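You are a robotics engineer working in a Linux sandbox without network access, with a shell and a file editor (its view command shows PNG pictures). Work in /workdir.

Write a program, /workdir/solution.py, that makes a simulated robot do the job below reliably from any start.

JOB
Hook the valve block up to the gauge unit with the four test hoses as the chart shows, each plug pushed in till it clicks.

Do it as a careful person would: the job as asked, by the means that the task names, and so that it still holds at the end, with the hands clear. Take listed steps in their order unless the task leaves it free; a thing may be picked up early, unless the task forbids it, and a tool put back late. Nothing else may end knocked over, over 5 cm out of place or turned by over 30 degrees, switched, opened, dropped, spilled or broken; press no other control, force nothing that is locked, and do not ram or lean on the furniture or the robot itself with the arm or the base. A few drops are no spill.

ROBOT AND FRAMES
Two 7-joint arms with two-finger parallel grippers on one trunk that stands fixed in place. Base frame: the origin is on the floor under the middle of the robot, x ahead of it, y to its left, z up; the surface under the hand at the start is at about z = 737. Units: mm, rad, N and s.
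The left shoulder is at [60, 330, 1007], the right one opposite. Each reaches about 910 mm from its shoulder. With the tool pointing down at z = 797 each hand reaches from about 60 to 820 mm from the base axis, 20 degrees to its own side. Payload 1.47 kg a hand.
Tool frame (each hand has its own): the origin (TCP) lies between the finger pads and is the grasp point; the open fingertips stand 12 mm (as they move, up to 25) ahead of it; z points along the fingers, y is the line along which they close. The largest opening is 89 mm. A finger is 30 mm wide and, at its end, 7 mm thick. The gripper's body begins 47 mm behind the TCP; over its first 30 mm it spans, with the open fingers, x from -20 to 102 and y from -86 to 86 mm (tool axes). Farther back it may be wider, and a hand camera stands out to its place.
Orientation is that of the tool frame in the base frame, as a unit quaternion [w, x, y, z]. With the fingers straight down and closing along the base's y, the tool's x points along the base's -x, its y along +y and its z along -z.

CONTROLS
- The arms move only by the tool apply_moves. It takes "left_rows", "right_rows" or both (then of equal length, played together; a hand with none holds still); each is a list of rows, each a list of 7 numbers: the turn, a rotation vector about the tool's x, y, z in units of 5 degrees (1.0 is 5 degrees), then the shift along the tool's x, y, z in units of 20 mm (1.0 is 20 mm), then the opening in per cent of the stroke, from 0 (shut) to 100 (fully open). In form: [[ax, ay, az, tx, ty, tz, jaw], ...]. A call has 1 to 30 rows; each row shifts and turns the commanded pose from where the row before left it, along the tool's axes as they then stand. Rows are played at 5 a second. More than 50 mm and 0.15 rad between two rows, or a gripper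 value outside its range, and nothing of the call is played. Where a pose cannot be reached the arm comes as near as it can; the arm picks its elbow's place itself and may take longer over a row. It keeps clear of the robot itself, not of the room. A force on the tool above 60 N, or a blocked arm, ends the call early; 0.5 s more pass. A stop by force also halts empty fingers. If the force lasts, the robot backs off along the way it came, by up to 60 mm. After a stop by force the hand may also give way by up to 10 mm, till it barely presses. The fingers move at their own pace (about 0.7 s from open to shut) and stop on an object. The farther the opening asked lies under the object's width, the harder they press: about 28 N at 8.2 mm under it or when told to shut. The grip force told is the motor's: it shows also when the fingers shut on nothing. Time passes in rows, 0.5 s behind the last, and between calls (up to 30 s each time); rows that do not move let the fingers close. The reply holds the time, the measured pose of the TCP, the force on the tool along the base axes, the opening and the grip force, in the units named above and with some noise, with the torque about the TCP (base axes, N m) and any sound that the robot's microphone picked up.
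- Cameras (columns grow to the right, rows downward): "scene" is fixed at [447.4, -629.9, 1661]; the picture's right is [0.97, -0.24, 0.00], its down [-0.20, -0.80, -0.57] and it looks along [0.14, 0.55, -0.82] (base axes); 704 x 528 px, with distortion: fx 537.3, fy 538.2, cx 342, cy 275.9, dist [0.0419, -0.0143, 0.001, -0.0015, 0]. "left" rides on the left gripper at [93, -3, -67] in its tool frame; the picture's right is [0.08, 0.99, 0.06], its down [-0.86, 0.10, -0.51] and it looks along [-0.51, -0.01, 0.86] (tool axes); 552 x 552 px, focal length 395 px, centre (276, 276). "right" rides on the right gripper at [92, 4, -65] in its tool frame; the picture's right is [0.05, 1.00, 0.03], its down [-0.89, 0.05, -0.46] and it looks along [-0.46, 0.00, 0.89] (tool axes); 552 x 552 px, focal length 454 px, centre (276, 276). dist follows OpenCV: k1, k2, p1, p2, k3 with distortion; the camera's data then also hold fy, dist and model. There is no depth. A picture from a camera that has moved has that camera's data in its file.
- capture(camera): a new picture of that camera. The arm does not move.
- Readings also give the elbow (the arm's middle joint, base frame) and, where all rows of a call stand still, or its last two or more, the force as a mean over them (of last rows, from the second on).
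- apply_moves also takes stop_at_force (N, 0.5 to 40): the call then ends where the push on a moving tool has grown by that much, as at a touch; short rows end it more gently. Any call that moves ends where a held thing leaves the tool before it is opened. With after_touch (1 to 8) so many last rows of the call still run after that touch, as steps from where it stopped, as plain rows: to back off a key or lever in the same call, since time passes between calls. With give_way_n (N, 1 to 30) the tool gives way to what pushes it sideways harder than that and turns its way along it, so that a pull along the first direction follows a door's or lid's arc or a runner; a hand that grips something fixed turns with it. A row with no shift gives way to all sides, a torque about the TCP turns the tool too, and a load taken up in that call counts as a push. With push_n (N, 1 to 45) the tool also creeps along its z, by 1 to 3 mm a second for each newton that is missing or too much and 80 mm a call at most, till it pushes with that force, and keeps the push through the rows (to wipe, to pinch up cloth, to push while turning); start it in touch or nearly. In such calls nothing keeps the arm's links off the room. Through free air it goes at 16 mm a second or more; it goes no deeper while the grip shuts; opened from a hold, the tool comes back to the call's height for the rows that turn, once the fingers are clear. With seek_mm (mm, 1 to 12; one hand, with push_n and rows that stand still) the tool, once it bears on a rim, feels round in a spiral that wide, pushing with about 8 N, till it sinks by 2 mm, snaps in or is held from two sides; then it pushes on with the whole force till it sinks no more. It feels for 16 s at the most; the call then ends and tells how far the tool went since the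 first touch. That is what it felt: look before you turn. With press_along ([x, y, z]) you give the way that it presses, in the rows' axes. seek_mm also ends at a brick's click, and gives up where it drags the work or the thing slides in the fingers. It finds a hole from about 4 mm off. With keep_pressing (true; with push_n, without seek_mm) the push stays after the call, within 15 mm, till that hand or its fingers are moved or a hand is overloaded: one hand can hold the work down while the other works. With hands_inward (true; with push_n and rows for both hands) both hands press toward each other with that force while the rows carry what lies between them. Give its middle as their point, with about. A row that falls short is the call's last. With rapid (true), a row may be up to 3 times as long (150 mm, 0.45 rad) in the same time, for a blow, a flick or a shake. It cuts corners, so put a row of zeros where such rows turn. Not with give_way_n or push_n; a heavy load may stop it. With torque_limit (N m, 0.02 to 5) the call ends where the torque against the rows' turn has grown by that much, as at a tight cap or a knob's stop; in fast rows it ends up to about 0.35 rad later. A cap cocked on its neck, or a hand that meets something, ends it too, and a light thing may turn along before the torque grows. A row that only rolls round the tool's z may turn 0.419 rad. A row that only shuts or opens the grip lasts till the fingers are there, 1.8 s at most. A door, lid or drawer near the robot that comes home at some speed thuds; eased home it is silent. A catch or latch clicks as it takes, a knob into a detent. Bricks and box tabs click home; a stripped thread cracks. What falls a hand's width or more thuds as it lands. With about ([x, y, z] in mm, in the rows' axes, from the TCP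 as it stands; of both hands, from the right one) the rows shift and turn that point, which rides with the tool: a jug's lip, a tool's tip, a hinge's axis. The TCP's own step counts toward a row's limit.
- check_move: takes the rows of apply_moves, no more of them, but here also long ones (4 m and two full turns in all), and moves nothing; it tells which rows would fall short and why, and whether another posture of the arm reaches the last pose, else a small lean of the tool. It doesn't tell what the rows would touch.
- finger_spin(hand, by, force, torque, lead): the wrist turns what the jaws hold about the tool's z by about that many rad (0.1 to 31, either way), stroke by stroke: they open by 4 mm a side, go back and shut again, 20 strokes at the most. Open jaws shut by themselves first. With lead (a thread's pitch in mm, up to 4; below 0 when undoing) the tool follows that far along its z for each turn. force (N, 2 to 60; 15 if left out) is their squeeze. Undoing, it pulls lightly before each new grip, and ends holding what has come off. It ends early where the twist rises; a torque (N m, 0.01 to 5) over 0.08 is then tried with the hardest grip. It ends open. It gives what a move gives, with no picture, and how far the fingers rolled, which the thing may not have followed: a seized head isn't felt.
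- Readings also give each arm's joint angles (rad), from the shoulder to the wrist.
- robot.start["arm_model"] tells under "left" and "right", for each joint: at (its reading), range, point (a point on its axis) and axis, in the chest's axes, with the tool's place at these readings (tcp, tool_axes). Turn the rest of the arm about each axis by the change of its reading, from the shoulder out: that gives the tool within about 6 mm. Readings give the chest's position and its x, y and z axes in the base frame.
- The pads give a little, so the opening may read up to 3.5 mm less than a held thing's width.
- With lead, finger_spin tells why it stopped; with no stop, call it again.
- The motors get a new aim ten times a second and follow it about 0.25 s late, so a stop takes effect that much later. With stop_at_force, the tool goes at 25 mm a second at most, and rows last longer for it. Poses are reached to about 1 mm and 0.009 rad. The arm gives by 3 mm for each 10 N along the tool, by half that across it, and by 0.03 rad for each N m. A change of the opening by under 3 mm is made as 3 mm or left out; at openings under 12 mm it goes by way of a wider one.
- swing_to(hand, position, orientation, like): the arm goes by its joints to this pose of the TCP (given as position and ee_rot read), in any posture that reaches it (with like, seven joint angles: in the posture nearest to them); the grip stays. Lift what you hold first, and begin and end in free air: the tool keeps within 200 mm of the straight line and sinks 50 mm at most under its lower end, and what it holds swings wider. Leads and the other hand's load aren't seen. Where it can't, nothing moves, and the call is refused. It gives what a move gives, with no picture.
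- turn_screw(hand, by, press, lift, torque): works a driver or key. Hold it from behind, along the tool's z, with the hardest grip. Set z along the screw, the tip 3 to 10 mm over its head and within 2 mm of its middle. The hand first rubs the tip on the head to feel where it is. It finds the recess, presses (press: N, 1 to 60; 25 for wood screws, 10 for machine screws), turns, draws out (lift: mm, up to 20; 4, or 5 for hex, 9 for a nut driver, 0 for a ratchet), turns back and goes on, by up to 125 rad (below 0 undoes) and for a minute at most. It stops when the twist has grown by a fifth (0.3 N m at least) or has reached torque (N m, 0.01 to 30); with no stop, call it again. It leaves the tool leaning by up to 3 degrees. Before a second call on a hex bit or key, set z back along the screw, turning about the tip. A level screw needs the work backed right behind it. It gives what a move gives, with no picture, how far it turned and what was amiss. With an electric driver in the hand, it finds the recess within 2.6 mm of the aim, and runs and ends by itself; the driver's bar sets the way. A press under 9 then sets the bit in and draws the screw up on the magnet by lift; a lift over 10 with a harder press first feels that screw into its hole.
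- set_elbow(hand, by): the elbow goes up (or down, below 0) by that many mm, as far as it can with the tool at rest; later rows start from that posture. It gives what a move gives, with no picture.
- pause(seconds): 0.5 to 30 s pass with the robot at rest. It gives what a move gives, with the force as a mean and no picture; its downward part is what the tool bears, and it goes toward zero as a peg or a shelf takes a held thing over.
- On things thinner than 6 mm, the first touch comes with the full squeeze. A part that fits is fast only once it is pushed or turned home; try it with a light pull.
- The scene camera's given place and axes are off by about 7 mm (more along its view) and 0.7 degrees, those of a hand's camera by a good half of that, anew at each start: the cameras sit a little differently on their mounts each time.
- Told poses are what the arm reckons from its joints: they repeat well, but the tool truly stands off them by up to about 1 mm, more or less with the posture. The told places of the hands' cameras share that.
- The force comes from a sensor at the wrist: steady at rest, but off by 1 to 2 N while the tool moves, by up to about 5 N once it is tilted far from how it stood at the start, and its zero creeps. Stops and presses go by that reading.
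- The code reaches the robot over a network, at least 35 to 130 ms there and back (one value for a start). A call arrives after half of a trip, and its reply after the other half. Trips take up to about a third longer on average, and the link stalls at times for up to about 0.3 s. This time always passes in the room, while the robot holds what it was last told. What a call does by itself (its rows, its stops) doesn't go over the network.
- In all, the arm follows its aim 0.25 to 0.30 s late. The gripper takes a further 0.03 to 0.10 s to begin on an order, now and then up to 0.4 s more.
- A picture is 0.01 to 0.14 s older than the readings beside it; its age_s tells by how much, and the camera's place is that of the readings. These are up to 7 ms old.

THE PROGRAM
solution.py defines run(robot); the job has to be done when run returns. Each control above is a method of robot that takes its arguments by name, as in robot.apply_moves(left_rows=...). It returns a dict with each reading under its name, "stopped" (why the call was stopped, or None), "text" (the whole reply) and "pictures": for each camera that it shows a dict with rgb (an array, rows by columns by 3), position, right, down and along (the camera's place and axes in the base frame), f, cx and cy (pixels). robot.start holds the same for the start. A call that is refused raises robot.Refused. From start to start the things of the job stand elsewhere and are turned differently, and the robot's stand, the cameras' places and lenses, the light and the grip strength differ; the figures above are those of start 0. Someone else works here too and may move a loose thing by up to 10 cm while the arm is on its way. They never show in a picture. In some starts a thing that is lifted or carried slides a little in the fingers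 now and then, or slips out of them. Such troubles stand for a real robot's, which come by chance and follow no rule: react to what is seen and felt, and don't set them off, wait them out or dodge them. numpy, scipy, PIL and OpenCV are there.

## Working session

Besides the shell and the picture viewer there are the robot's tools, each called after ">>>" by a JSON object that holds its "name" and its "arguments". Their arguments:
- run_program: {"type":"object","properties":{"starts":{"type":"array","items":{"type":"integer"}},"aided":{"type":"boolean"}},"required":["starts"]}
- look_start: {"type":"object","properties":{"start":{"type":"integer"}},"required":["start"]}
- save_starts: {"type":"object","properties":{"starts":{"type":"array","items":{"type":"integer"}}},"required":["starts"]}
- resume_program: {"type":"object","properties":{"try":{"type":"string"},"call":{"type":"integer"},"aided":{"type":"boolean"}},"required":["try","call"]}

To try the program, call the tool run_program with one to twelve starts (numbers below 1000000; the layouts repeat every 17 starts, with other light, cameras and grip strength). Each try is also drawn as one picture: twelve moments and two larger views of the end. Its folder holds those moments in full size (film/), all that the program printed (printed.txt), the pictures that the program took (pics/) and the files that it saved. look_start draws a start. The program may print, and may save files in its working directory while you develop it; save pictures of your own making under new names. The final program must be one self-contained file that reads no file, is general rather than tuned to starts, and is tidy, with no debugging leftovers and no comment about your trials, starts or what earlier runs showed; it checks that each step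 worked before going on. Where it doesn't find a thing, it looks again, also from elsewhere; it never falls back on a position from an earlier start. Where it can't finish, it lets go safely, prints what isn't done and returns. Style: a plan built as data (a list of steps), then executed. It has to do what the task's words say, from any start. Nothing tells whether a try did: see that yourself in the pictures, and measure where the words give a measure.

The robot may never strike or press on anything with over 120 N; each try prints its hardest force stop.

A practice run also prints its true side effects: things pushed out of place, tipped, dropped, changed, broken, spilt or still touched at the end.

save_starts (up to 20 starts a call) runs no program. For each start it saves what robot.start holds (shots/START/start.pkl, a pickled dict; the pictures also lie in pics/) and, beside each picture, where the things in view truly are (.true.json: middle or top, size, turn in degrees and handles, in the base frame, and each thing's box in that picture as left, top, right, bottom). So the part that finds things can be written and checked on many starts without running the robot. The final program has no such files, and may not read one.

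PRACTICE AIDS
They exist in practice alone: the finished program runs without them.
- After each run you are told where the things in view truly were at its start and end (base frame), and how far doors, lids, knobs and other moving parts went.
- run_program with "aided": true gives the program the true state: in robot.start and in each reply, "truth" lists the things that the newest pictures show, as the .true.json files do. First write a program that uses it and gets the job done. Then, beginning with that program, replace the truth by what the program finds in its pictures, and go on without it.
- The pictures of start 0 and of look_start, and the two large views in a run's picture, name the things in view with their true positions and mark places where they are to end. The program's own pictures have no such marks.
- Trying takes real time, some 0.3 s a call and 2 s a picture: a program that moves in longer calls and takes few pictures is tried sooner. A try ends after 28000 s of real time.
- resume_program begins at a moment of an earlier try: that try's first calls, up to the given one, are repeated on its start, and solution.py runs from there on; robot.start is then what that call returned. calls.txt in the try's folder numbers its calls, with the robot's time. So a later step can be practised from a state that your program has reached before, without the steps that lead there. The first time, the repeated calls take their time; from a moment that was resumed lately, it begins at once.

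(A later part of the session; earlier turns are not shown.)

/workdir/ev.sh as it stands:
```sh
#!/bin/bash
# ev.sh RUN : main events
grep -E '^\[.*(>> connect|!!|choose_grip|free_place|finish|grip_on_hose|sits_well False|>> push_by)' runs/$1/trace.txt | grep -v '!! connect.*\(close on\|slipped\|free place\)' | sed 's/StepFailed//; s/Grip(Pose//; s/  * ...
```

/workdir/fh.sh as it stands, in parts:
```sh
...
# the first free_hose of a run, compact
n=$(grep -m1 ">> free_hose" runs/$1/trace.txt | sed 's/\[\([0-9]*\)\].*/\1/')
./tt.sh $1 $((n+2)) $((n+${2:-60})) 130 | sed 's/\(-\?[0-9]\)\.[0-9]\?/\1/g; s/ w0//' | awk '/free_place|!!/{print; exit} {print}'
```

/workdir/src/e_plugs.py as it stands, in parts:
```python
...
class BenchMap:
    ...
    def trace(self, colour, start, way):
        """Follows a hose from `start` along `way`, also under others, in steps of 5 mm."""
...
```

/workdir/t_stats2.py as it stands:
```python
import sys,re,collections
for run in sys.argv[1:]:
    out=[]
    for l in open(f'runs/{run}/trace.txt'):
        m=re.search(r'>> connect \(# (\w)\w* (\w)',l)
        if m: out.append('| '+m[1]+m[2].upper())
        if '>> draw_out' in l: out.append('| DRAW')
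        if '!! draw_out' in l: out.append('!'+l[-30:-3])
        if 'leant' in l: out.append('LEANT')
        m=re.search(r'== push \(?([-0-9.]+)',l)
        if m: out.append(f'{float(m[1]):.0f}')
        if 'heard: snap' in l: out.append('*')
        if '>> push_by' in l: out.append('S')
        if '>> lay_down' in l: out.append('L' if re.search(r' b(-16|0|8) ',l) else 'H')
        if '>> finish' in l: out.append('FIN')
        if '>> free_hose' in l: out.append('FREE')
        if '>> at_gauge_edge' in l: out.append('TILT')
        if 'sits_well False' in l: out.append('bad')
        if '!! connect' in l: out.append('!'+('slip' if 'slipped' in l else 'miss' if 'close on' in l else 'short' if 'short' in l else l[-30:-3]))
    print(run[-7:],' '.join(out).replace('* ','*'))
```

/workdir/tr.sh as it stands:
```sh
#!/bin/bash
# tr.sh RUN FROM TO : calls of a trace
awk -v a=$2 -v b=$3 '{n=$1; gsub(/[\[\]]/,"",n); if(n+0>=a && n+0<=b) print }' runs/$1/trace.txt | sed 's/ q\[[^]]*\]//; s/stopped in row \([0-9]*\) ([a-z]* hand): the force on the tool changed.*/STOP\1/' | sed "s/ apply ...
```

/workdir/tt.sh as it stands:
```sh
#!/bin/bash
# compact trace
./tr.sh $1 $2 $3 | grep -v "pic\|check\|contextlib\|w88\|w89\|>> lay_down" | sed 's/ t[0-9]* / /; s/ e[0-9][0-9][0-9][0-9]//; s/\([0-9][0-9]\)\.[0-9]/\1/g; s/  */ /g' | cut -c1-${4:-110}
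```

>>> {"name": "run_program", "arguments": {"starts": [51,36,38,40,43,45,47,116,49,101,42,52], "aided": true}}

```text
start 51: the program ran to its end; ended at 1239 s after 726 calls; force stops 1, the hardest at 72 N; side effects: none; picture: runs/035_start51/film.png
truly, at the start (base frame, mm): red gauge hose middle [630.0, -188.0, 740.0]; red hose plug middle [569.0, 47.0, 744.0], turned 142.0 degrees; red hose plug middle [659.0, -445.0, 744.0], turned 119.0 degrees; green gauge hose middle [449.0, -131.0, 741.0]; green hose plug middle [503.0, 133.0, 744.0], turned 73.0 degrees; green hose plug middle [443.0, -400.0, 744.0], turned 69.0 degrees; white gauge hose middle [681.0, -119.0, 740.0]; white hose plug middle [623.0, 147.0, 744.0], turned 120.0 degrees; white hose plug middle [697.0, -390.0, 744.0], turned 72.0 degrees; blue gauge hose middle [439.0, -49.0, 740.0]; blue hose plug middle [381.0, 210.0, 744.0], turned 81.0 degrees; blue hose plug middle [526.0, -296.0, 744.0], turned 136.0 degrees
truly, at the end (base frame, mm): red gauge hose middle [612.0, -78.0, 751.0]; red hose plug middle [686.0, 129.0, 781.0], turned 87.0 degrees; red hose plug middle [696.0, -208.0, 781.0], turned 149.0 degrees; green gauge hose middle [604.0, -139.0, 762.0]; green hose plug middle [689.0, 77.0, 781.0], turned 96.0 degrees; green hose plug middle [714.0, -282.0, 781.0], turned -78.0 degrees; white gauge hose middle [551.0, -59.0, 758.0]; white hose plug middle [693.0, 27.0, 781.0], turned 77.0 degrees; white hose plug middle [679.0, -134.0, 782.0], turned 50.0 degrees; blue gauge hose middle [606.0, -177.0, 759.0]; blue hose plug middle [697.0, -24.0, 781.0], turned 47.0 degrees; blue hose plug middle [731.0, -357.0, 781.0], turned -114.0 degrees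; bag sealer time dial middle [674.0, -636.0, 930.0], turned to 120.0 degrees (shut 0.0, open 120.0)
truly, parts that move: bag sealer time dial turns from 0 (shut) to 120 (open) degrees: 120 at the start, 120 to 120 on the way, 120 at the end
draw_out('white', 'gauge unit'): its plug has not come into the open
connect('green', 'valve block', 1): it slipped out of the fingers
connect('green', 'gauge unit', 2): the fingers did not close on it
connect('white', 'gauge unit', 0): the hose holds the plug back
All eight plugs have clicked into the ports that the chart shows.
real 1944s cpu 69s

start 36: the program ran to its end; ended at 666 s after 404 calls; force stops 0; side effects: none; picture: runs/035_start36/film.png
truly, at the start (base frame, mm): red gauge hose middle [579.0, -54.0, 749.0]; red hose plug middle [568.0, 203.0, 752.0], turned 70.0 degrees; red hose plug middle [570.0, -300.0, 752.0], turned 141.0 degrees; green gauge hose middle [453.0, -25.0, 750.0]; green hose plug middle [418.0, 196.0, 752.0], turned 177.0 degrees; green hose plug middle [496.0, -273.0, 753.0], turned 40.0 degrees; white gauge hose middle [617.0, -14.0, 749.0]; white hose plug middle [680.0, 175.0, 753.0], turned 148.0 degrees; white hose plug middle [654.0, -267.0, 752.0], turned 86.0 degrees; blue gauge hose middle [478.0, 18.0, 750.0]; blue hose plug middle [543.0, 273.0, 752.0], turned 72.0 degrees; blue hose plug middle [418.0, -227.0, 752.0], turned 37.0 degrees
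truly, at the end (base frame, mm): red gauge hose middle [579.0, 22.0, 758.0]; red hose plug middle [679.0, 209.0, 786.0], turned -4.0 degrees; red hose plug middle [703.0, -116.0, 786.0], turned 158.0 degrees; green gauge hose middle [588.0, -24.0, 767.0]; green hose plug middle [683.0, 163.0, 786.0], turned -77.0 degrees; green hose plug middle [718.0, -182.0, 786.0], turned 106.0 degrees; white gauge hose middle [560.0, 12.0, 759.0]; white hose plug middle [685.0, 118.0, 786.0], turned 82.0 degrees; white hose plug middle [688.0, -49.0, 786.0], turned 158.0 degrees; blue gauge hose middle [597.0, -87.0, 766.0]; blue hose plug middle [688.0, 72.0, 786.0], turned -41.0 degrees; blue hose plug middle [734.0, -249.0, 786.0], turned 62.0 degrees; bag sealer time dial middle [651.0, -548.0, 939.0], turned to 120.0 degrees (shut 0.0, open 120.0)
truly, parts that move: bag sealer time dial turns from 0 (shut) to 120 (open) degrees: 120 at the start, 120 to 120 on the way, 120 at the end; bag sealer arm turns from -24 (shut) to 0 (open) degrees: -24 at the start, -24 to -24 on the way, -24 at the end
All eight plugs have clicked into the ports that the chart shows.
real 1024s cpu 39s

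start 38: the program ran to its end; ended at 554 s after 342 calls; force stops 0; side effects: none; picture: runs/035_start38/film.png
truly, at the start (base frame, mm): red gauge hose middle [607.0, -43.0, 737.0]; red hose plug middle [541.0, 200.0, 741.0], turned 109.0 degrees; red hose plug middle [588.0, -305.0, 741.0], turned 98.0 degrees; green gauge hose middle [508.0, -138.0, 737.0]; green hose plug middle [528.0, 99.0, 741.0], turned 126.0 degrees; green hose plug middle [508.0, -394.0, 741.0], turned 94.0 degrees; white gauge hose middle [632.0, 22.0, 737.0]; white hose plug middle [642.0, 269.0, 741.0], turned 39.0 degrees; white hose plug middle [669.0, -245.0, 741.0], turned 105.0 degrees; blue gauge hose middle [521.0, 13.0, 738.0]; blue hose plug middle [509.0, 286.0, 741.0], turned 99.0 degrees; blue hose plug middle [562.0, -258.0, 741.0], turned 99.0 degrees
truly, at the end (base frame, mm): red gauge hose middle [613.0, -13.0, 748.0]; red hose plug middle [709.0, 176.0, 777.0], turned -3.0 degrees; red hose plug middle [718.0, -133.0, 777.0], turned -132.0 degrees; green gauge hose middle [603.0, -57.0, 751.0]; green hose plug middle [709.0, 126.0, 777.0], turned -75.0 degrees; green hose plug middle [728.0, -207.0, 777.0], turned 14.0 degrees; white gauge hose middle [606.0, 12.0, 751.0]; white hose plug middle [711.0, 77.0, 777.0], turned -59.0 degrees; white hose plug middle [706.0, -59.0, 777.0], turned -81.0 degrees; blue gauge hose middle [611.0, -121.0, 751.0]; blue hose plug middle [712.0, 27.0, 777.0], turned 106.0 degrees; blue hose plug middle [740.0, -280.0, 777.0], turned 98.0 degrees; bag sealer time dial middle [649.0, -584.0, 927.0], turned to 0.0 degrees (shut 0.0, open 120.0)
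truly, parts that move: bag sealer time dial turns from 0 (shut) to 120 (open) degrees: 0 at the start, 0 to 0 on the way, 0 at the end
All eight plugs have clicked into the ports that the chart shows.
real 776s cpu 29s

start 40: the program ran to its end; ended at 645 s after 382 calls; force stops 0; side effects: none; picture: runs/035_start40/film.png
truly, at the start (base frame, mm): red gauge hose middle [629.0, 4.0, 746.0]; red hose plug middle [654.0, 276.0, 750.0], turned 84.0 degrees; red hose plug middle [598.0, -268.0, 750.0], turned 83.0 degrees; green gauge hose middle [405.0, 65.0, 746.0]; green hose plug middle [420.0, 326.0, 750.0], turned 115.0 degrees; green hose plug middle [369.0, -202.0, 750.0], turned 97.0 degrees; white gauge hose middle [603.0, 61.0, 747.0]; white hose plug middle [558.0, 324.0, 750.0], turned 115.0 degrees; white hose plug middle [662.0, -196.0, 750.0], turned -64.0 degrees; blue gauge hose middle [537.0, 13.0, 746.0]; blue hose plug middle [530.0, 274.0, 750.0], turned 92.0 degrees; blue hose plug middle [485.0, -236.0, 750.0], turned 128.0 degrees
truly, at the end (base frame, mm): red gauge hose middle [630.0, 48.0, 754.0]; red hose plug middle [677.0, 241.0, 783.0], turned -87.0 degrees; green gauge hose middle [576.0, 31.0, 758.0]; green hose plug middle [679.0, 196.0, 782.0], turned -78.0 degrees; green hose plug middle [720.0, -115.0, 782.0], turned 116.0 degrees; white gauge hose middle [610.0, 32.0, 757.0]; white hose plug middle [681.0, 151.0, 782.0], turned -60.0 degrees; white hose plug middle [715.0, 19.0, 782.0], turned -99.0 degrees; blue gauge hose middle [599.0, -77.0, 757.0]; blue hose plug middle [682.0, 106.0, 783.0], turned -86.0 degrees; blue hose plug middle [724.0, -183.0, 782.0], turned 90.0 degrees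; bag sealer time dial middle [637.0, -515.0, 936.0], turned to 120.0 degrees (shut 0.0, open 120.0)
truly, parts that move: bag sealer time dial turns from 0 (shut) to 120 (open) degrees: 120 at the start, 120 to 120 on the way, 120 at the end
All eight plugs have clicked into the ports that the chart shows.
real 949s cpu 38s

start 43: the program ran to its end; ended at 546 s after 344 calls; force stops 0; side effects: none; picture: runs/035_start43/film.png
truly, at the start (base frame, mm): red gauge hose middle [530.0, 21.0, 741.0]; red hose plug middle [534.0, 272.0, 746.0], turned 125.0 degrees; red hose plug middle [567.0, -226.0, 746.0], turned 125.0 degrees; green gauge hose middle [479.0, -76.0, 741.0]; green hose plug middle [508.0, 165.0, 746.0], turned 38.0 degrees; green hose plug middle [511.0, -331.0, 746.0], turned 57.0 degrees; white gauge hose middle [661.0, -3.0, 741.0]; white hose plug middle [652.0, 251.0, 746.0], turned 146.0 degrees; white hose plug middle [633.0, -277.0, 746.0], turned 91.0 degrees; blue gauge hose middle [604.0, -25.0, 741.0]; blue hose plug middle [610.0, 252.0, 746.0], turned 89.0 degrees; blue hose plug middle [604.0, -303.0, 746.0], turned 89.0 degrees
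truly, at the end (base frame, mm): red gauge hose middle [593.0, -5.0, 754.0]; red hose plug middle [712.0, 174.0, 783.0], turned 20.0 degrees; red hose plug middle [696.0, -182.0, 783.0], turned 133.0 degrees; green gauge hose middle [599.0, -66.0, 757.0]; green hose plug middle [711.0, 123.0, 783.0], turned -75.0 degrees; green hose plug middle [697.0, -258.0, 783.0], turned 97.0 degrees; white gauge hose middle [621.0, -22.0, 757.0]; white hose plug middle [708.0, 72.0, 783.0], turned 103.0 degrees; white hose plug middle [695.0, -105.0, 783.0], turned -89.0 degrees; blue gauge hose middle [601.0, -138.0, 755.0]; blue hose plug middle [706.0, 21.0, 783.0], turned 80.0 degrees; blue hose plug middle [698.0, -335.0, 783.0], turned 83.0 degrees
All eight plugs have clicked into the ports that the chart shows.
real 770s cpu 29s

start 45: the program ran to its end; ended at 603 s after 382 calls; force stops 0; side effects: none; picture: runs/035_start45/film.png
truly, at the start (base frame, mm): red gauge hose middle [606.0, 23.0, 751.0]; red hose plug middle [657.0, 285.0, 755.0], turned 73.0 degrees; red hose plug middle [554.0, -240.0, 755.0], turned 89.0 degrees; green gauge hose middle [500.0, -84.0, 751.0]; green hose plug middle [453.0, 187.0, 755.0], turned 100.0 degrees; green hose plug middle [553.0, -354.0, 755.0], turned 101.0 degrees; white gauge hose middle [632.0, -74.0, 751.0]; white hose plug middle [691.0, 194.0, 755.0], turned 74.0 degrees; white hose plug middle [595.0, -343.0, 755.0], turned 94.0 degrees; blue gauge hose middle [556.0, -71.0, 752.0]; blue hose plug middle [525.0, 152.0, 755.0], turned 23.0 degrees; blue hose plug middle [451.0, -309.0, 755.0], turned 63.0 degrees
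truly, at the end (base frame, mm): red gauge hose middle [587.0, 41.0, 763.0]; red hose plug middle [697.0, 186.0, 790.0], turned 15.0 degrees; red hose plug middle [659.0, -119.0, 790.0], turned 81.0 degrees; green gauge hose middle [571.0, -41.0, 764.0]; green hose plug middle [695.0, 139.0, 790.0], turned -62.0 degrees; green hose plug middle [643.0, -189.0, 790.0], turned 36.0 degrees; white gauge hose middle [551.0, -14.0, 762.0]; white hose plug middle [691.0, 91.0, 789.0], turned -5.0 degrees; white hose plug middle [674.0, -49.0, 789.0], turned 117.0 degrees; blue gauge hose middle [566.0, -75.0, 764.0]; blue hose plug middle [688.0, 44.0, 790.0], turned -108.0 degrees; blue hose plug middle [628.0, -258.0, 790.0], turned 79.0 degrees; bag sealer time dial middle [576.0, -564.0, 941.0], turned to 120.0 degrees (shut 0.0, open 120.0); gauge unit middle [704.0, -166.0, 819.0], turned -103.0 degrees
truly, parts that move: bag sealer time dial turns from 0 (shut) to 120 (open) degrees: 120 at the start, 120 to 120 on the way, 120 at the end; bag sealer arm turns from -24 (shut) to 0 (open) degrees: -24 at the start, -24 to -24 on the way, -24 at the end
All eight plugs have clicked into the ports that the chart shows.
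real 905s cpu 39s

start 47: the program ran to its end; ended at 685 s after 402 calls; force stops 0; side effects: none; picture: runs/035_start47/film.png
truly, at the start (base frame, mm): red gauge hose middle [650.0, -126.0, 746.0]; red hose plug middle [595.0, 130.0, 749.0], turned 173.0 degrees; red hose plug middle [702.0, -366.0, 749.0], turned -77.0 degrees; green gauge hose middle [412.0, 11.0, 744.0]; green hose plug middle [408.0, 256.0, 749.0], turned -17.0 degrees; green hose plug middle [422.0, -234.0, 748.0], turned 141.0 degrees; white gauge hose middle [618.0, -28.0, 745.0]; white hose plug middle [677.0, 228.0, 748.0], turned 66.0 degrees; white hose plug middle [645.0, -283.0, 748.0], turned 63.0 degrees; blue gauge hose middle [483.0, -1.0, 744.0]; blue hose plug middle [460.0, 252.0, 748.0], turned 124.0 degrees; blue hose plug middle [539.0, -256.0, 748.0], turned 111.0 degrees
truly, at the end (base frame, mm): red gauge hose middle [589.0, -25.0, 758.0]; red hose plug middle [672.0, 175.0, 781.0], turned 91.0 degrees; red hose plug middle [686.0, -137.0, 781.0], turned 93.0 degrees; green gauge hose middle [566.0, -53.0, 760.0]; green hose plug middle [675.0, 130.0, 781.0], turned -54.0 degrees; green hose plug middle [686.0, -205.0, 781.0], turned 44.0 degrees; white gauge hose middle [651.0, -7.0, 762.0]; white hose plug middle [678.0, 85.0, 781.0], turned -88.0 degrees; white hose plug middle [686.0, -70.0, 781.0], turned -90.0 degrees; blue gauge hose middle [573.0, -91.0, 755.0]; blue hose plug middle [681.0, 40.0, 781.0], turned -42.0 degrees; blue hose plug middle [685.0, -272.0, 781.0], turned 92.0 degrees; bag sealer time dial middle [648.0, -581.0, 935.0], turned to 0.0 degrees (shut 0.0, open 120.0); gauge unit middle [737.0, -171.0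, 809.0], turned -90.0 degrees
truly, parts that move: bag sealer time dial turns from 0 (shut) to 120 (open) degrees: 0 at the start, 0 to 0 on the way, 0 at the end
All eight plugs have clicked into the ports that the chart shows.
real 1114s cpu 36s

start 116: the program ran to its end; ended at 770 s after 478 calls; force stops 0; side effects: none; picture: runs/035_start116/film.png
truly, at the start (base frame, mm): red gauge hose middle [584.0, -3.0, 736.0]; red hose plug middle [661.0, 252.0, 740.0], turned 58.0 degrees; red hose plug middle [596.0, -230.0, 740.0], turned -60.0 degrees; green gauge hose middle [500.0, -51.0, 735.0]; green hose plug middle [520.0, 196.0, 740.0], turned 113.0 degrees; green hose plug middle [484.0, -307.0, 740.0], turned 66.0 degrees; white gauge hose middle [688.0, -122.0, 735.0]; white hose plug middle [644.0, 153.0, 740.0], turned 100.0 degrees; white hose plug middle [724.0, -397.0, 743.0], turned 148.0 degrees; blue gauge hose middle [557.0, -89.0, 735.0]; blue hose plug middle [558.0, 179.0, 740.0], turned 95.0 degrees; blue hose plug middle [509.0, -359.0, 740.0], turned 81.0 degrees
truly, at the end (base frame, mm): red gauge hose middle [594.0, -2.0, 749.0]; red hose plug middle [706.0, 171.0, 777.0], turned -43.0 degrees; red hose plug middle [688.0, -141.0, 777.0], turned 89.0 degrees; green gauge hose middle [571.0, -42.0, 750.0]; green hose plug middle [704.0, 120.0, 777.0], turned 9.0 degrees; green hose plug middle [680.0, -218.0, 777.0], turned 86.0 degrees; white gauge hose middle [602.0, -47.0, 755.0]; white hose plug middle [703.0, 68.0, 777.0], turned 24.0 degrees; white hose plug middle [696.0, -64.0, 777.0], turned -99.0 degrees; blue gauge hose middle [583.0, -105.0, 749.0]; blue hose plug middle [700.0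, 17.0, 777.0], turned 88.0 degrees; blue hose plug middle [671.0, -295.0, 778.0], turned 83.0 degrees; bag sealer time dial middle [616.0, -589.0, 925.0], turned to 60.0 degrees (shut 0.0, open 120.0)
truly, parts that move: bag sealer time dial turns from 0 (shut) to 120 (open) degrees: 60 at the start, 60 to 60 on the way, 60 at the end; bag sealer arm turns from -24 (shut) to 0 (open) degrees: -24 at the start, -24 to -24 on the way, -24 at the end
All eight plugs have clicked into the ports that the chart shows.
real 1129s cpu 47s

start 49: the program ran to its end; ended at 695 s after 449 calls; force stops 1, the hardest at 60 N; side effects: none; picture: runs/035_start49/film.png
truly, at the start (base frame, mm): red gauge hose middle [592.0, -122.0, 734.0]; red hose plug middle [623.0, 134.0, 739.0], turned 101.0 degrees; red hose plug middle [574.0, -379.0, 739.0], turned 108.0 degrees; green gauge hose middle [380.0, -144.0, 734.0]; green hose plug middle [410.0, 111.0, 739.0], turned 77.0 degrees; green hose plug middle [447.0, -391.0, 739.0], turned 113.0 degrees; white gauge hose middle [621.0, -162.0, 734.0]; white hose plug middle [655.0, 109.0, 739.0], turned 91.0 degrees; white hose plug middle [590.0, -427.0, 739.0], turned 58.0 degrees; blue gauge hose middle [520.0, -60.0, 734.0]; blue hose plug middle [594.0, 172.0, 739.0], turned 37.0 degrees; blue hose plug middle [480.0, -318.0, 739.0], turned 57.0 degrees; bag sealer time dial middle [575.0, -635.0, 924.0], turned to -0.0 degrees (shut 0.0, open 120.0); gauge unit middle [728.0, -266.0, 808.0], turned -103.0 degrees
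truly, at the end (base frame, mm): red gauge hose middle [581.0, -50.0, 745.0]; red hose plug middle [687.0, 122.0, 777.0], turned 49.0 degrees; red hose plug middle [679.0, -216.0, 777.0], turned 79.0 degrees; green gauge hose middle [556.0, -103.0, 753.0]; green hose plug middle [684.0, 71.0, 777.0], turned 3.0 degrees; green hose plug middle [662.0, -291.0, 776.0], turned -109.0 degrees; white gauge hose middle [564.0, -104.0, 750.0]; white hose plug middle [680.0, 19.0, 776.0], turned -9.0 degrees; white hose plug middle [696.0, -140.0, 776.0], turned 82.0 degrees; blue gauge hose middle [556.0, -161.0, 748.0]; blue hose plug middle [678.0, -32.0, 777.0], turned 80.0 degrees; blue hose plug middle [645.0, -367.0, 777.0], turned 72.0 degrees; bag sealer time dial middle [575.0, -635.0, 924.0], turned to -0.0 degrees (shut 0.0, open 120.0); gauge unit middle [728.0, -266.0, 808.0], turned -103.0 degrees
truly, parts that move: bag sealer time dial turns from 0 (shut) to 120 (open) degrees: -0 at the start, -0 to -0 on the way, -0 at the end; bag sealer arm turns from -24 (shut) to 0 (open) degrees: -24 at the start, -24 to -24 on the way, -24 at the end
connect('white', 'valve block', 2): it slipped out of the fingers
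All eight plugs have clicked into the ports that the chart shows.
real 1043s cpu 38s

start 101: the program ran to its end; ended at 819 s after 464 calls; force stops 0; side effects: none; picture: runs/035_start101/film.png
truly, at the start (base frame, mm): red gauge hose middle [634.0, -92.0, 744.0]; red hose plug middle [578.0, 129.0, 748.0], turned 151.0 degrees; red hose plug middle [631.0, -356.0, 748.0], turned 89.0 degrees; green gauge hose middle [541.0, -14.0, 743.0]; green hose plug middle [548.0, 262.0, 748.0], turned 90.0 degrees; green hose plug middle [539.0, -291.0, 748.0], turned 90.0 degrees; white gauge hose middle [436.0, 66.0, 744.0]; white hose plug middle [176.0, 80.0, 741.0], turned -120.0 degrees; white hose plug middle [692.0, -19.0, 748.0], turned -129.0 degrees; blue gauge hose middle [621.0, -155.0, 744.0]; blue hose plug middle [603.0, 102.0, 752.0], turned 109.0 degrees; blue hose plug middle [715.0, -414.0, 748.0], turned 112.0 degrees
truly, at the end (base frame, mm): red gauge hose middle [627.0, -3.0, 758.0]; red hose plug middle [686.0, 173.0, 784.0], turned 47.0 degrees; red hose plug middle [715.0, -139.0, 784.0], turned 146.0 degrees; green gauge hose middle [591.0, -54.0, 754.0]; green hose plug middle [692.0, 123.0, 784.0], turned -25.0 degrees; green hose plug middle [722.0, -213.0, 783.0], turned 151.0 degrees; white gauge hose middle [604.0, -18.0, 778.0]; white hose plug middle [709.0, -65.0, 784.0], turned 96.0 degrees; white hose plug middle [698.0, 74.0, 784.0], turned -83.0 degrees; blue gauge hose middle [591.0, -131.0, 759.0]; blue hose plug middle [704.0, 25.0, 784.0], turned -76.0 degrees; blue hose plug middle [729.0, -288.0, 783.0], turned -131.0 degrees; bag sealer time dial middle [705.0, -590.0, 933.0], turned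 to 120.0 degrees (shut 0.0, open 120.0)
truly, parts that move: bag sealer time dial turns from 0 (shut) to 120 (open) degrees: 120 at the start, 120 to 120 on the way, 120 at the end
All eight plugs have clicked into the ports that the chart shows.
real 1368s cpu 43s

start 42: the program ran to its end; ended at 629 s after 387 calls; force stops 0; side effects: none; picture: runs/035_start42/film.png
truly, at the start (base frame, mm): red gauge hose middle [609.0, -101.0, 740.0]; red hose plug middle [694.0, 153.0, 744.0], turned 67.0 degrees; red hose plug middle [542.0, -328.0, 744.0], turned -169.0 degrees; green gauge hose middle [407.0, 68.0, 740.0]; green hose plug middle [388.0, 307.0, 744.0], turned 119.0 degrees; green hose plug middle [418.0, -188.0, 744.0], turned 106.0 degrees; white gauge hose middle [598.0, 30.0, 740.0]; white hose plug middle [568.0, 304.0, 744.0], turned 95.0 degrees; white hose plug middle [643.0, -243.0, 744.0], turned -72.0 degrees; blue gauge hose middle [564.0, -62.0, 741.0]; blue hose plug middle [541.0, 206.0, 744.0], turned 110.0 degrees; blue hose plug middle [478.0, -309.0, 744.0], turned -139.0 degrees
truly, at the end (base frame, mm): red gauge hose middle [599.0, 5.0, 758.0]; red hose plug middle [709.0, 195.0, 780.0], turned 59.0 degrees; red hose plug middle [692.0, -160.0, 779.0], turned -95.0 degrees; green gauge hose middle [592.0, -41.0, 756.0]; green hose plug middle [705.0, 146.0, 780.0], turned 73.0 degrees; green hose plug middle [690.0, -233.0, 780.0], turned -29.0 degrees; white gauge hose middle [582.0, 12.0, 751.0]; white hose plug middle [701.0, 97.0, 780.0], turned 61.0 degrees; white hose plug middle [693.0, -86.0, 780.0], turned -91.0 degrees; blue gauge hose middle [601.0, -105.0, 759.0]; blue hose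 plug middle [697.0, 48.0, 780.0], turned 97.0 degrees; blue hose plug middle [690.0, -307.0, 779.0], turned 88.0 degrees; bag sealer time dial middle [576.0, -556.0, 930.0], turned to -0.0 degrees (shut 0.0, open 120.0); gauge unit middle [747.0, -197.0, 810.0], turned -91.0 degrees
truly, parts that move: bag sealer time dial turns from 0 (shut) to 120 (open) degrees: -0 at the start, -0 to -0 on the way, -0 at the end; bag sealer arm turns from -24 (shut) to 0 (open) degrees: -24 at the start, -24 to -24 on the way, -24 at the end
All eight plugs have clicked into the ports that the chart shows.
real 929s cpu 35s

start 52: the program ran to its end; ended at 799 s after 458 calls; force stops 0; side effects: none; picture: runs/035_start52/film.png
truly, at the start (base frame, mm): red gauge hose middle [586.0, -240.0, 749.0]; red hose plug middle [554.0, 35.0, 753.0], turned 95.0 degrees; red hose plug middle [608.0, -516.0, 753.0], turned 95.0 degrees; green gauge hose middle [426.0, -182.0, 748.0]; green hose plug middle [415.0, 81.0, 753.0], turned 85.0 degrees; green hose plug middle [368.0, -446.0, 753.0], turned 83.0 degrees; white gauge hose middle [617.0, -106.0, 748.0]; white hose plug middle [578.0, 150.0, 753.0], turned 168.0 degrees; white hose plug middle [641.0, -374.0, 753.0], turned 107.0 degrees; blue gauge hose middle [589.0, -209.0, 750.0]; blue hose plug middle [606.0, 32.0, 753.0], turned -73.0 degrees; blue hose plug middle [510.0, -458.0, 753.0], turned 48.0 degrees
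truly, at the end (base frame, mm): red gauge hose middle [555.0, -105.0, 761.0]; red hose plug middle [683.0, 68.0, 789.0], turned 2.0 degrees; green gauge hose middle [547.0, -149.0, 765.0]; green hose plug middle [680.0, 17.0, 789.0], turned -38.0 degrees; white gauge hose middle [561.0, -113.0, 773.0]; white hose plug middle [678.0, -33.0, 789.0], turned -92.0 degrees; white hose plug middle [666.0, -168.0, 789.0], turned 87.0 degrees; blue gauge hose middle [569.0, -220.0, 763.0]; blue hose plug middle [675.0, -84.0, 789.0], turned -55.0 degrees; blue hose plug middle [652.0, -395.0, 790.0], turned 33.0 degrees; gauge unit middle [717.0, -285.0, 820.0], turned -93.0 degrees
truly, parts that move: bag sealer arm turns from -24 (shut) to 0 (open) degrees: -24 at the start, -24 to -24 on the way, -24 at the end
connect('green', 'valve block', 1): it slipped out of the fingers
connect('green', 'valve block', 1): it slipped out of the fingers
All eight plugs have clicked into the ports that the chart shows.
real 1116s cpu 43s
```

```bash
cd /workdir && cp -r src bak/src_035; python3 t_stats2.py $(ls runs | grep 035_); for s in 51 49; do grep -n "above 60\|over 60\|force on the tool \(was\|rose\|exce\)\|blocked" runs/035_start$s/trace.txt | sed 's/ q\[[^]]*\]//' | cut -c1-260; done
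```

```text
tart101 H | DRAW | bV *14 | rV *14 | wV L FREE TILT *16 | gV *14 | rG *14 | gG *14 | bG *14 | wG bad L *15
tart116 | DRAW FREE TILT L | wV *14 | bV *14 | gV *14 | rV *14 | rG 2 3 *15 | wG L 2 *14 | gG 2 2 *15 | bG *15
start36 | DRAW FREE L | wV L *14 | bV *14 | rV *13 | gV *14 | wG bad L *12 | rG *12 | gG *11 | bG *14
start38 | gV *12 | bV *13 | wV *14 | rV *14 | wG *15 | rG L *15 | bG *15 | gG *14
start40 | bV *12 | wV *13 | gV *15 | rV L *14 | wG L *11 | rG *13 | gG bad L *12 | bG *11
start42 | DRAW FREE L | bV *12 | wV *13 | gV *13 | rV *14 | wG *13 | rG *14 | bG *14 | gG *12
start43 | gV *15 | bV *15 | wV L *14 | rV *14 | wG *13 | rG *14 | gG *16 | bG *15
start45 | DRAW FREE L | wV L *14 | bV *13 | gV *14 | rV *14 | wG *14 | rG *13 | gG *12 | bG *13
start47 | bV *13 | rV FREE TILT *13 | gV *12 | wV L *12 | wG H *13 | rG *14 | bG *14 | gG 2 *13
start49 | DRAW FREE L | wV !slip | wV L *14 | bV *15 | rV *15 | gV *15 | wG 0 10 S *10 | rG *15 | gG 0 3 *14 | bG *14
start51 | DRAW FREE TILT L ! has not come into the open | DRAW FREE L | rV *12 | bV *15 | gV H !slip | gV L bad L bad L *13 | wV *14 | rG *14 | bG 3 16 S *12 | gG !miss | gG H *17 | wG L FREE !he hose holds the plug back | wG H 1 bad L *13
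start52 | DRAW FREE L | bV H *12 | rV *13 | wV bad L *14 | gV !slip | gV !slip | gV *13 | wG L *15 | rG L *15 | gG *15 | bG *14
```

```bash
cd /workdir && for s in 51 49; do grep "stopped in row" runs/035_start$s/trace.txt | grep -v "tool changed" | sed 's/ q\[[^]]*\]//' | cut -c1-260; done; ./ev.sh 035_start51 | sed -n '1,200p' | grep -v "== free_place" | cut -c1-110 | tail -42
```

```text
  115 t164 apply l n5 [527.2, 292.7, 758.2] F[-0.5, 1.5, -0.8] w17.3 e1258 stopped in row 5 (left hand): the force on the tool passed its limit at 72 N (the readings are from after the  O[721.6, -317.8, 889.9][-6.6, 0.9, 3.3]
  78 t141 apply l n3 [621.2, 31.2, 776.2] F[0.3, 0.2, -0.7] w0.0 e1167 stopped in row 3 (left hand): the held thing left the tool; the commanded pose is now the measured one
  274 t427 apply r n1 [656.1, -128.8, 799.4] F[-4.8, -0.3, 1.3] w7.5 e1187 heard: snap stopped in row 1 (right hand): the force on the tool passed its limit at 60 N (the readings are from after the
[42] == choose_grip ([629.3 134.9 763.2] [114.2 0. 0. ]) w23 b0 RELAY c45)
[143] !! draw_out ('its plug has not come into the open')
[150] == choose_grip ([594.2 90.8 765.4] [96.9 9. 0. ]) w28 b0 DIRECT c0)
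[176] >> connect (# red valve block 0)
[183] == choose_grip ([576.8 70.3 765.4] [118.9 9. 0. ]) w28 b0 DIRECT c0)
[206] >> connect (# blue valve block 3)
[212] == choose_grip ([380.1 191.2 765.4] [84.6 9. 0. ]) w28 b0 DIRECT c0)
[236] >> connect (# green valve block 1)
[257] == choose_grip ([457.6 222.6 763.6] [91. 0. 0.]) w18 b120 HOIST c99)
[257] == grip_on_hose (Plug(green [462.9 276.5 745.9] ax[24. 97. 0.] s0.00) ([457.6 222.6 763.6] [91. 0. 0.]) 
[274] == choose_grip ([482.4 173.8 765.3] [176.4 9. 0. ]) w28 b0 DIRECT c0)
[278] !! take ('it slipped out of the fingers')
[282] >> connect (# green valve block 1)
[287] == choose_grip ([500.2 135.7 763.4] [233.6 0. 0. ]) w23 b0 RELAY c45)
[303] == choose_grip ([524.3 93. 765.3] [144.9 9. 0. ]) w28 b0 DIRECT c0)
[310] == sits_well False
[324] == choose_grip ([516.7 160.3 765.5] [140.9 9. 0. ]) w21 b0 DIRECT c8)
[331] == sits_well False
[343] == choose_grip ([475.1 169.4 765.3] [137.9 9. 0. ]) w28 b0 DIRECT c0)
[367] >> connect (# white valve block 2)
[373] == choose_grip ([324.8 174.5 765.3] [91.7 9. 0. ]) w28 b0 DIRECT c0)
[406] >> connect (# red gauge unit 1)
[411] == choose_grip ([ 635.4 -336.8 765.4] [-82.2 9. 0. ]) w28 b0 DIRECT c0)
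[451] >> connect (# blue gauge unit 3)
[457] == choose_grip ([ 490. -222.2 765.2] [-77.6 9. 0. ]) w28 b0 DIRECT c0)
[497] shoulder
[517] >> connect (# green gauge unit 2)
[525] == choose_grip ([ 533.5 -154.7 769.5] [-89.5 28. 7. ]) w32 b-16 RELAY c86)
[530] !! take ('the fingers did not close on it')
[533] >> connect (# green gauge unit 2)
[540] == choose_grip ([557.7 -34.8 763.3] [-92.7 0. 0. ]) w18 b108 RELAY c107)
[556] == choose_grip ([512.8 -66.4 765.3] [-48.2 9. 0. ]) w21 b0 DIRECT c8)
[594] >> connect (# white gauge unit 0)
[600] == choose_grip ([ 644.9 -133.9 767.3] [-27.8 28. 0. ]) w23 b8 RELAY c58)
[610] !! lay_down ('the hose holds the plug back')
[610] !! connect ('the hose holds the plug back')
[615] >> connect (# white gauge unit 0)
[620] == choose_grip ([ 540.4 -198.4 763.3] [-43.4 0. 0. ]) w18 b93 RELAY c103)
[636] == choose_grip ([ 510.1 -218.6 765.1] [-46.3 9. 0. ]) w28 b0 DIRECT c0)
[661] == sits_well False
[678] == choose_grip ([ 477.1 -243.8 765.1] [-41.2 9. 0. ]) w28 b0 DIRECT c0)
```

```bash
cd /workdir && ./tt.sh 035_start51 46 132 150 | sed 's/\(-\?[0-9]\)\.[0-9]\?/\1/g; s/ w0//' | cut -c1-75; grep -m3 "calibrate" runs/035_start51/trace.txt | cut -c1-80
```

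```text
 46 l n2 [629 134 781] F[0 -0 -0] w17
[46] == take Plug(white [-0 -0 16] ax[-100 0 1] s00)
[46] >> free_hose (# left)
 48 l n30 [503 55 796] F[3 -2 -1] w17 STOP11
[48] >> at_gauge_edge (# right)
 50 r n23 [662 -330 867] F[0 0 2] O[503 56 796][5 -3 -1]
 51 r n9 [687 -325 867] F[0 0 1] O[503 56 796][5 -3 -1]
 52 l n2 [497 59 797] F[7 -6 -2] w17
 53 l n1 [495 61 797] F[8 -6 -2] w17
 54 l n1 [489 66 795] F[-0 -0 -0] w17
 55 l n30 [490 57 766] F[0 -0 1] w17 STOP3
 56 l n4 [490 73 766] F[0 -0 0] w17
 57 l n30 [492 71 766] F[0 -0 0] w17 STOP2
 58 l n4 [484 84 765] F[0 -1 2] w17
 59 l n30 [487 83 766] F[-0 -1 3] w17 STOP1
 60 l n3 [492 94 765] F[-0 -3 4] w17
 61 l n30 [492 94 765] F[0 -1 2] w17 STOP1
 62 l n3 [491 106 766] F[0 -3 4] w17
 63 l n30 [491 106 766] F[0 -0 3] w17 STOP1
 64 l n3 [487 118 765] F[1 -3 4] w17
 65 r n2 [692 -324 869] F[0 -0 2] O[487 119 765][1 -3 4]
 66 l n30 [488 118 765] F[0 -0 5] w17 STOP1
 67 l n3 [488 130 765] F[0 -4 5] w17
 68 l n3 [487 141 765] F[0 -4 6] w17
 69 l n3 [487 151 765] F[-0 -4 6] w17
 70 l n3 [488 162 765] F[0 -4 6] w17
 71 l n3 [488 173 765] F[0 -4 6] w17
 72 l n3 [487 183 765] F[0 -4 6] w17
 73 l n3 [486 193 765] F[0 -4 6] w17
 74 l n3 [484 203 765] F[0 -4 6] w17
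 75 r n3 [697 -323 873] F[0 -0 1] O[484 203 765][0 -4 6]
 76 l n3 [483 214 765] F[1 -4 6] w17
 77 l n3 [481 223 765] F[1 -4 6] w17
 78 l n3 [478 233 765] F[1 -4 6] w17
 79 l n3 [475 244 765] F[0 -4 7] w17
 80 l n2 [474 253 765] F[0 -4 6] w17
 81 l n3 [472 263 765] F[1 -4 6] w17
 82 l n2 [469 276 764] F[0 -1 3] w17
 83 l n30 [471 271 761] F[-0 0 1] w17 STOP1
 84 l n3 [481 259 762] F[0 0 -0] w17
 85 r n2 [699 -322 874] F[-5 -0 2]
 86 l n30 [493 240 761] F[0 0 0] w17 STOP2
 87 l n4 [483 229 761] F[1 1 2] w17
 88 l n30 [486 222 761] F[-0 -1 3] w17 STOP1
 89 l n3 [494 234 761] F[-1 -1 3] w17
 90 l n30 [496 233 761] F[-1 -1 3] w17 STOP1
 91 l n3 [505 243 761] F[-1 -1 2] w17
 92 l n30 [506 242 761] F[0 -1 1] w17 STOP1
 93 l n3 [500 255 761] F[0 -1 2] w17
 94 l n30 [500 254 761] F[-0 -0 4] w17 STOP1
 95 l n3 [513 262 762] F[-2 -0 4] w17
 96 l n30 [514 261 761] F[0 -0 3] w17 STOP1
 97 l n3 [512 276 761] F[0 -1 2] w17
 98 l n30 [512 276 761] F[0 -1 2] w17 STOP1
 99 l n3 [505 288 761] F[0 -1 3] w17
 100 l n30 [505 287 761] F[0 -2 3] w17 STOP1
 101 l n3 [504 301 759] F[0 -0 -0] w17
 102 r n4 [703 -322 877] F[-8 -0 1]
 103 l n30 [511 292 759] F[-0 0 -0] w17 STOP2
 104 l n4 [526 290 761] F[-3 0 5] w17 O[699 -322 875][-9 0 2]
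 105 l n30 [528 288 761] F[0 -1 1] w17 STOP1
 106 l n3 [521 301 758] F[0 -0 -0] w17
 107 l n30 [526 293 757] F[0 0 -0] w17 STOP2
 108 l n3 [525 292 758] F[-0 20 1] w17
 109 l n2 [526 293 757] F[0 9 -0] w17
 110 l n1 [525 293 758] F[1 14 0] w17
 111 r n5 [708 -320 881] F[-7 -0 2] O[525 293 758][1 14 0]
 112 r n3 [713 -319 884] F[-7 -0 2] O[525 293 758][1 14 0]
 113 r n3 [719 -318 887] F[-6 0 1] O[525 293 758][1 14 -0]
 114 r n3 [724 -317 889] F[-5 -0 0] O[525 293 758][1 14 0]
 115 l n5 [527 292 758] F[-0 1 -0] w17 stopped in row 5 (left hand): the fo
 116 l n30 [527 292 758] F[-0 1 0] w17 STOP1
 117 r n30 [670 -327 868] F[0 0 2]
 118 r n3 [665 -328 869] F[0 -0 1]
 119 r n2 [635 -334 868] F[0 -0 2]
 120 r n3 [635 -335 956] F[0 -0 1]
[121] == free_place Pose([591 92 763] [115 0 0])
 122 l n15 [589 91 807] F[0 0 -0] w17
 123 l n2 [589 91 808] F[-0 0 -0] w17
 124 l n2 [590 91 782] F[0 0 -0] w17
 125 l n8 [590 91 769] F[0 0 -0] w17 STOP6
 126 l n3 [590 91 771] F[0 0 -0] w30
 127 l n5 [590 91 851] F[0 0 -0] w30
[127] >> find_gauge (#)
 128 l n3 [589 91 954] F[-0 0 -0] w30
[14] == calibrate (Panel([701.6  52.1 782.1] y3.4 s1.044) [-0.2 -0.   0.5  4.4 -
[28] == calibrate (Panel([ 710.8 -241.7  783.7] y11.2 s1.046) [-0.   0.1  0.1 -4
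```

```bash
cd /workdir && cat > fh.sh <<'EOF'
#!/bin/bash
# the first tilt of a run, compact
n=$(grep -m1 ">> at_gauge_edge" runs/$1/trace.txt | sed 's/\[\([0-9]*\)\].*/\1/')
./tt.sh $1 $((n-${3:-1})) $((n+${2:-60})) 130 | sed 's/\(-\?[0-9]\)\.[0-9]\?/\1/g; s/ w0//' | awk '/free_place|!!|in_hand/{print; exit} {print}'
EOF
for s in 101 47; do echo == $s; grep -m2 "calibrate" runs/035_start$s/trace.txt | cut -c1-70; ./fh.sh 035_start$s 40 5 | cut -c1-70; done
```

```text
== 101
[14] == calibrate (Panel([705.5  99.6 783.8] y6.5 s1.031) [ 0.3 -0.3 -
[28] == calibrate (Panel([ 728.3 -175.6  784.2] y5.3 s1.039) [-0.1 -0.
 153 l n11 [602 -28 769] F[0 0 0] w22 STOP11
 154 l n3 [602 -29 770] F[-0 -0 0] w17
 155 l n3 [601 -29 789] F[0 0 -0] w17
[155] == take Plug(white [20 -0 15] ax[-89 0 46] s00)
[155] == free_place Pose([573 95 769] [65 28 0])
== 47
[14] == calibrate (Panel([685.1 108.2 780.3] y4.3 s0.933) [-0.1 -0.1 -
[28] == calibrate (Panel([ 698.  -172.9  780.9] y1.3 s0.941) [-0.3  0.
 76 l n11 [595 110 768] F[-0 -0 0] w19 STOP11
 77 l n3 [595 110 768] F[0 -0 0] w13
 78 l n2 [595 110 789] F[0 -1 -0] w13
[78] == take Plug(red [-5 -0 22] ax[-99 0 15] s00)
 79 l n15 [595 115 839] F[0 -3 -1] w13 STOP7
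[79] >> free_hose (# left)
 81 l n30 [380 -16 832] F[4 -4 -1] w12 STOP18
[81] >> at_gauge_edge (# right)
 83 r n22 [634 -237 855] F[-0 0 -0] O[380 -15 832][4 -4 -1]
 84 r n9 [660 -237 854] F[-0 0 -0] O[380 -15 832][5 -4 -1]
 85 l n2 [376 -11 832] F[7 -7 -2] w13
 86 l n1 [374 -10 832] F[8 -7 -2] w13
 87 r n3 [665 -237 858] F[-0 0 -0] O[374 -10 832][8 -7 -2]
 88 r n2 [667 -236 859] F[-6 0 -1] O[374 -10 832][8 -7 -2]
 89 r n2 [670 -236 861] F[-10 -0 -1]
 90 l n23 [270 61 787] F[0 -0 -0] w12 O[670 -236 861][-10 -0 -1]
 91 r n22 [635 -237 855] F[-0 0 -0]
 92 r n2 [604 -238 855] F[-0 0 -0]
 93 r n3 [604 -239 957] F[-0 0 -0]
 95 l n21 [593 169 845] F[0 -0 -0] w13
 96 l n2 [593 169 845] F[0 -0 -0] w12
[97] == in_hand Plug(red [-6 0 22] ax[-99 0 13] s00)
```

```bash
cd /workdir && ./fh.sh 035_start101 40 1 | cut -c1-70; ./tt.sh 035_start101 156 157; ./tt.sh 035_start51 600 611 | cut -c1-100;  ./tt.sh 035_start49 262 276 | cut -c1-130
```

```text
 158 l n30 [564 41 823] F[-0 -0 -0] w17 STOP3
[158] >> at_gauge_edge (# right)
 160 r n22 [670 -249 866] F[0 -1 -0]
 161 r n9 [695 -247 866] F[0 -1 0]
 162 l n30 [394 -29 784] F[-0 -0 -0] w17 STOP17
 163 l n4 [401 -16 784] F[-0 -0 -0] w17
 164 l n30 [286 168 784] F[-0 -0 -0] w17
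 165 l n7 [298 268 784] F[-0 -0 -0] w17
 166 r n14 [671 -248 867] F[0 -0 0]
 167 r n3 [640 -251 867] F[0 -0 0]
 168 r n3 [639 -251 957] F[0 -0 -0]
 170 l n20 [571 94 812] F[0 0 -0] w16
 171 l n2 [571 94 813] F[-0 -0 -0] w16
 172 l n2 [571 94 786] F[-0 0 -0] w16
 173 l n8 [572 94 773] F[0 -0 0] w16 STOP7
 174 l n3 [572 94 773] F[-0 -0 -0] w29
 175 l n5 [572 93 853] F[-0 -0 -0] w29
[175] >> find_gauge (#)
 176 l n3 [572 94 958] F[0 -0 -0] w29
[185] == examine (Plug(white [568 86 747] ax[50 87 -0] s08) #185)
[186] == choose_grip Grip(Pose([565 80 766] [60 9 0]) w27 b0 DIRECT c0
 187 l n14 [564 80 787] F[0 -0 -0] w28
 188 l n11 [565 79 767] F[-0 0 0] w28 STOP11
 189 l n3 [565 79 767] F[0 0 0] w16
 190 l n3 [564 79 786] F[-0 -0 -1] w16
[190] == take Plug(white [-4 0 21] ax[-99 -0 16] s00)
 191 l n10 [621 70 847] F[-0 6 -3] w16
 192 l n2 [621 69 847] F[-0 5 -2] w16
[193] == in_hand Plug(white [-5 1 21] ax[-97 1 24] s04)
 156 l n15 [583 52 822] F[0.5 -0.6 -0.7] w17 STOP12
[156] >> free_hose (# left)
[600] == choose_grip Grip(Pose([ 644 -133 767] [-27 28. 0. ]) w23 b8 RELAY c58)
 601 r n21 [644 -133 789] F[0.5 -0.5 1.7] w22
 602 r n11 [644 -134 766] F[0.4 -0.3 2.2] w22 STOP11
 603 r n3 [644 -134 766] F[0.5 -0.6 1.9] w14
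 604 r n2 [645 -133 786] F[0.4 -0.6 1.2] w14
[604] == take Plug(white [-2.4 0. 25] ax[-88. 0. 47.] s0.00)
[604] == free_place Pose([ 559 -280 767] [-40. 28. 0.])
 605 r n12 [572 -257 816] F[1.9 2.9 0.8] w14 STOP12
[605] >> free_hose (# right)
 610 r n3 [570 -260 828] F[3.4 4.9 -0.1] w14 STOP3
[610] !! lay_down StepFailed('the hose holds the plug back')
[610] !! connect StepFailed('the hose holds the plug back')
 611 r n14 [572 -260 789] F[2.9 2.9 1.8] w14 STOP11
 262 r n1 [674 -135 800] F[0.8 0.9 -2.1] w14 O[757 -100 906][7.9 0.0 43]
[262] == push (109 485)
[263] == in_hand Plug(white [-4.5 -0.6 23] ax[-99. -0. 16.] s0.70)
[263] == enter_port Plug(white [ 680. -136 778. ] ax[ 97. -21. -10.] s0.70)
[263] >> push_by_shoulder (# right Panel([ 680 -255 776] y-12 s1.077) Pose([ 648 -129 799] [-12 3.7 0. ]))
 264 r n3 [674 -135 801] F[-0.4 0.2 -0.1] w20 O[757 -100 906][8.6 -0.9 43]
 265 r n4 [647 -129 799] F[-0.1 0.4 -0.1] w20 O[757 -100 906][8.7 -0.9 43]
 266 r n3 [648 -129 799] F[-0.2 0.6 -0.4] w7.5 O[757 -100 906][8.6 -0.7 43]
 267 r n1 [649 -129 798] F[-2.9 1.0 -0.3] w7.5 O[757 -100 906][8.6 -0.8 43]
 268 r n1 [651 -129 798] F[-6.6 1.9 0.0] w7.5 O[757 -100 906][9.1 -0.9 43]
 269 r n1 [651 -128 798] F[-10 2.2 0.7] w7.5 O[757 -100 906][9.5 -1.2 43]
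 270 r n1 [651 -128 798] F[-15 2.2 2.0] w7.5 O[757 -100 906][9.8 -1.3 43]
 271 r n1 [652 -128 798] F[-19 2.8 2.3] w7.5 O[757 -100 906][9.4 -1.1 43]
 272 r n1 [652 -128 798] F[-23 3.8 2.7] w7.5 O[757 -100 906][10 -1.5 42]
 273 r n1 [652 -128 798] F[-28 3.5 3.1] w7.5 O[757 -100 906][10 -1.9 42]
 274 r n1 [656 -128 799] F[-4.8 -0.3 1.3] w7.5 heard: snap stopped in row 1 (right hand): the force on the too
 275 r n1 [656 -128 799] F[-4.6 0.1 1.4] w7.5
[275] == push (103 4.44)
 276 r n3 [656 -128 799] F[-0.4 0.4 -0.2] w27
```

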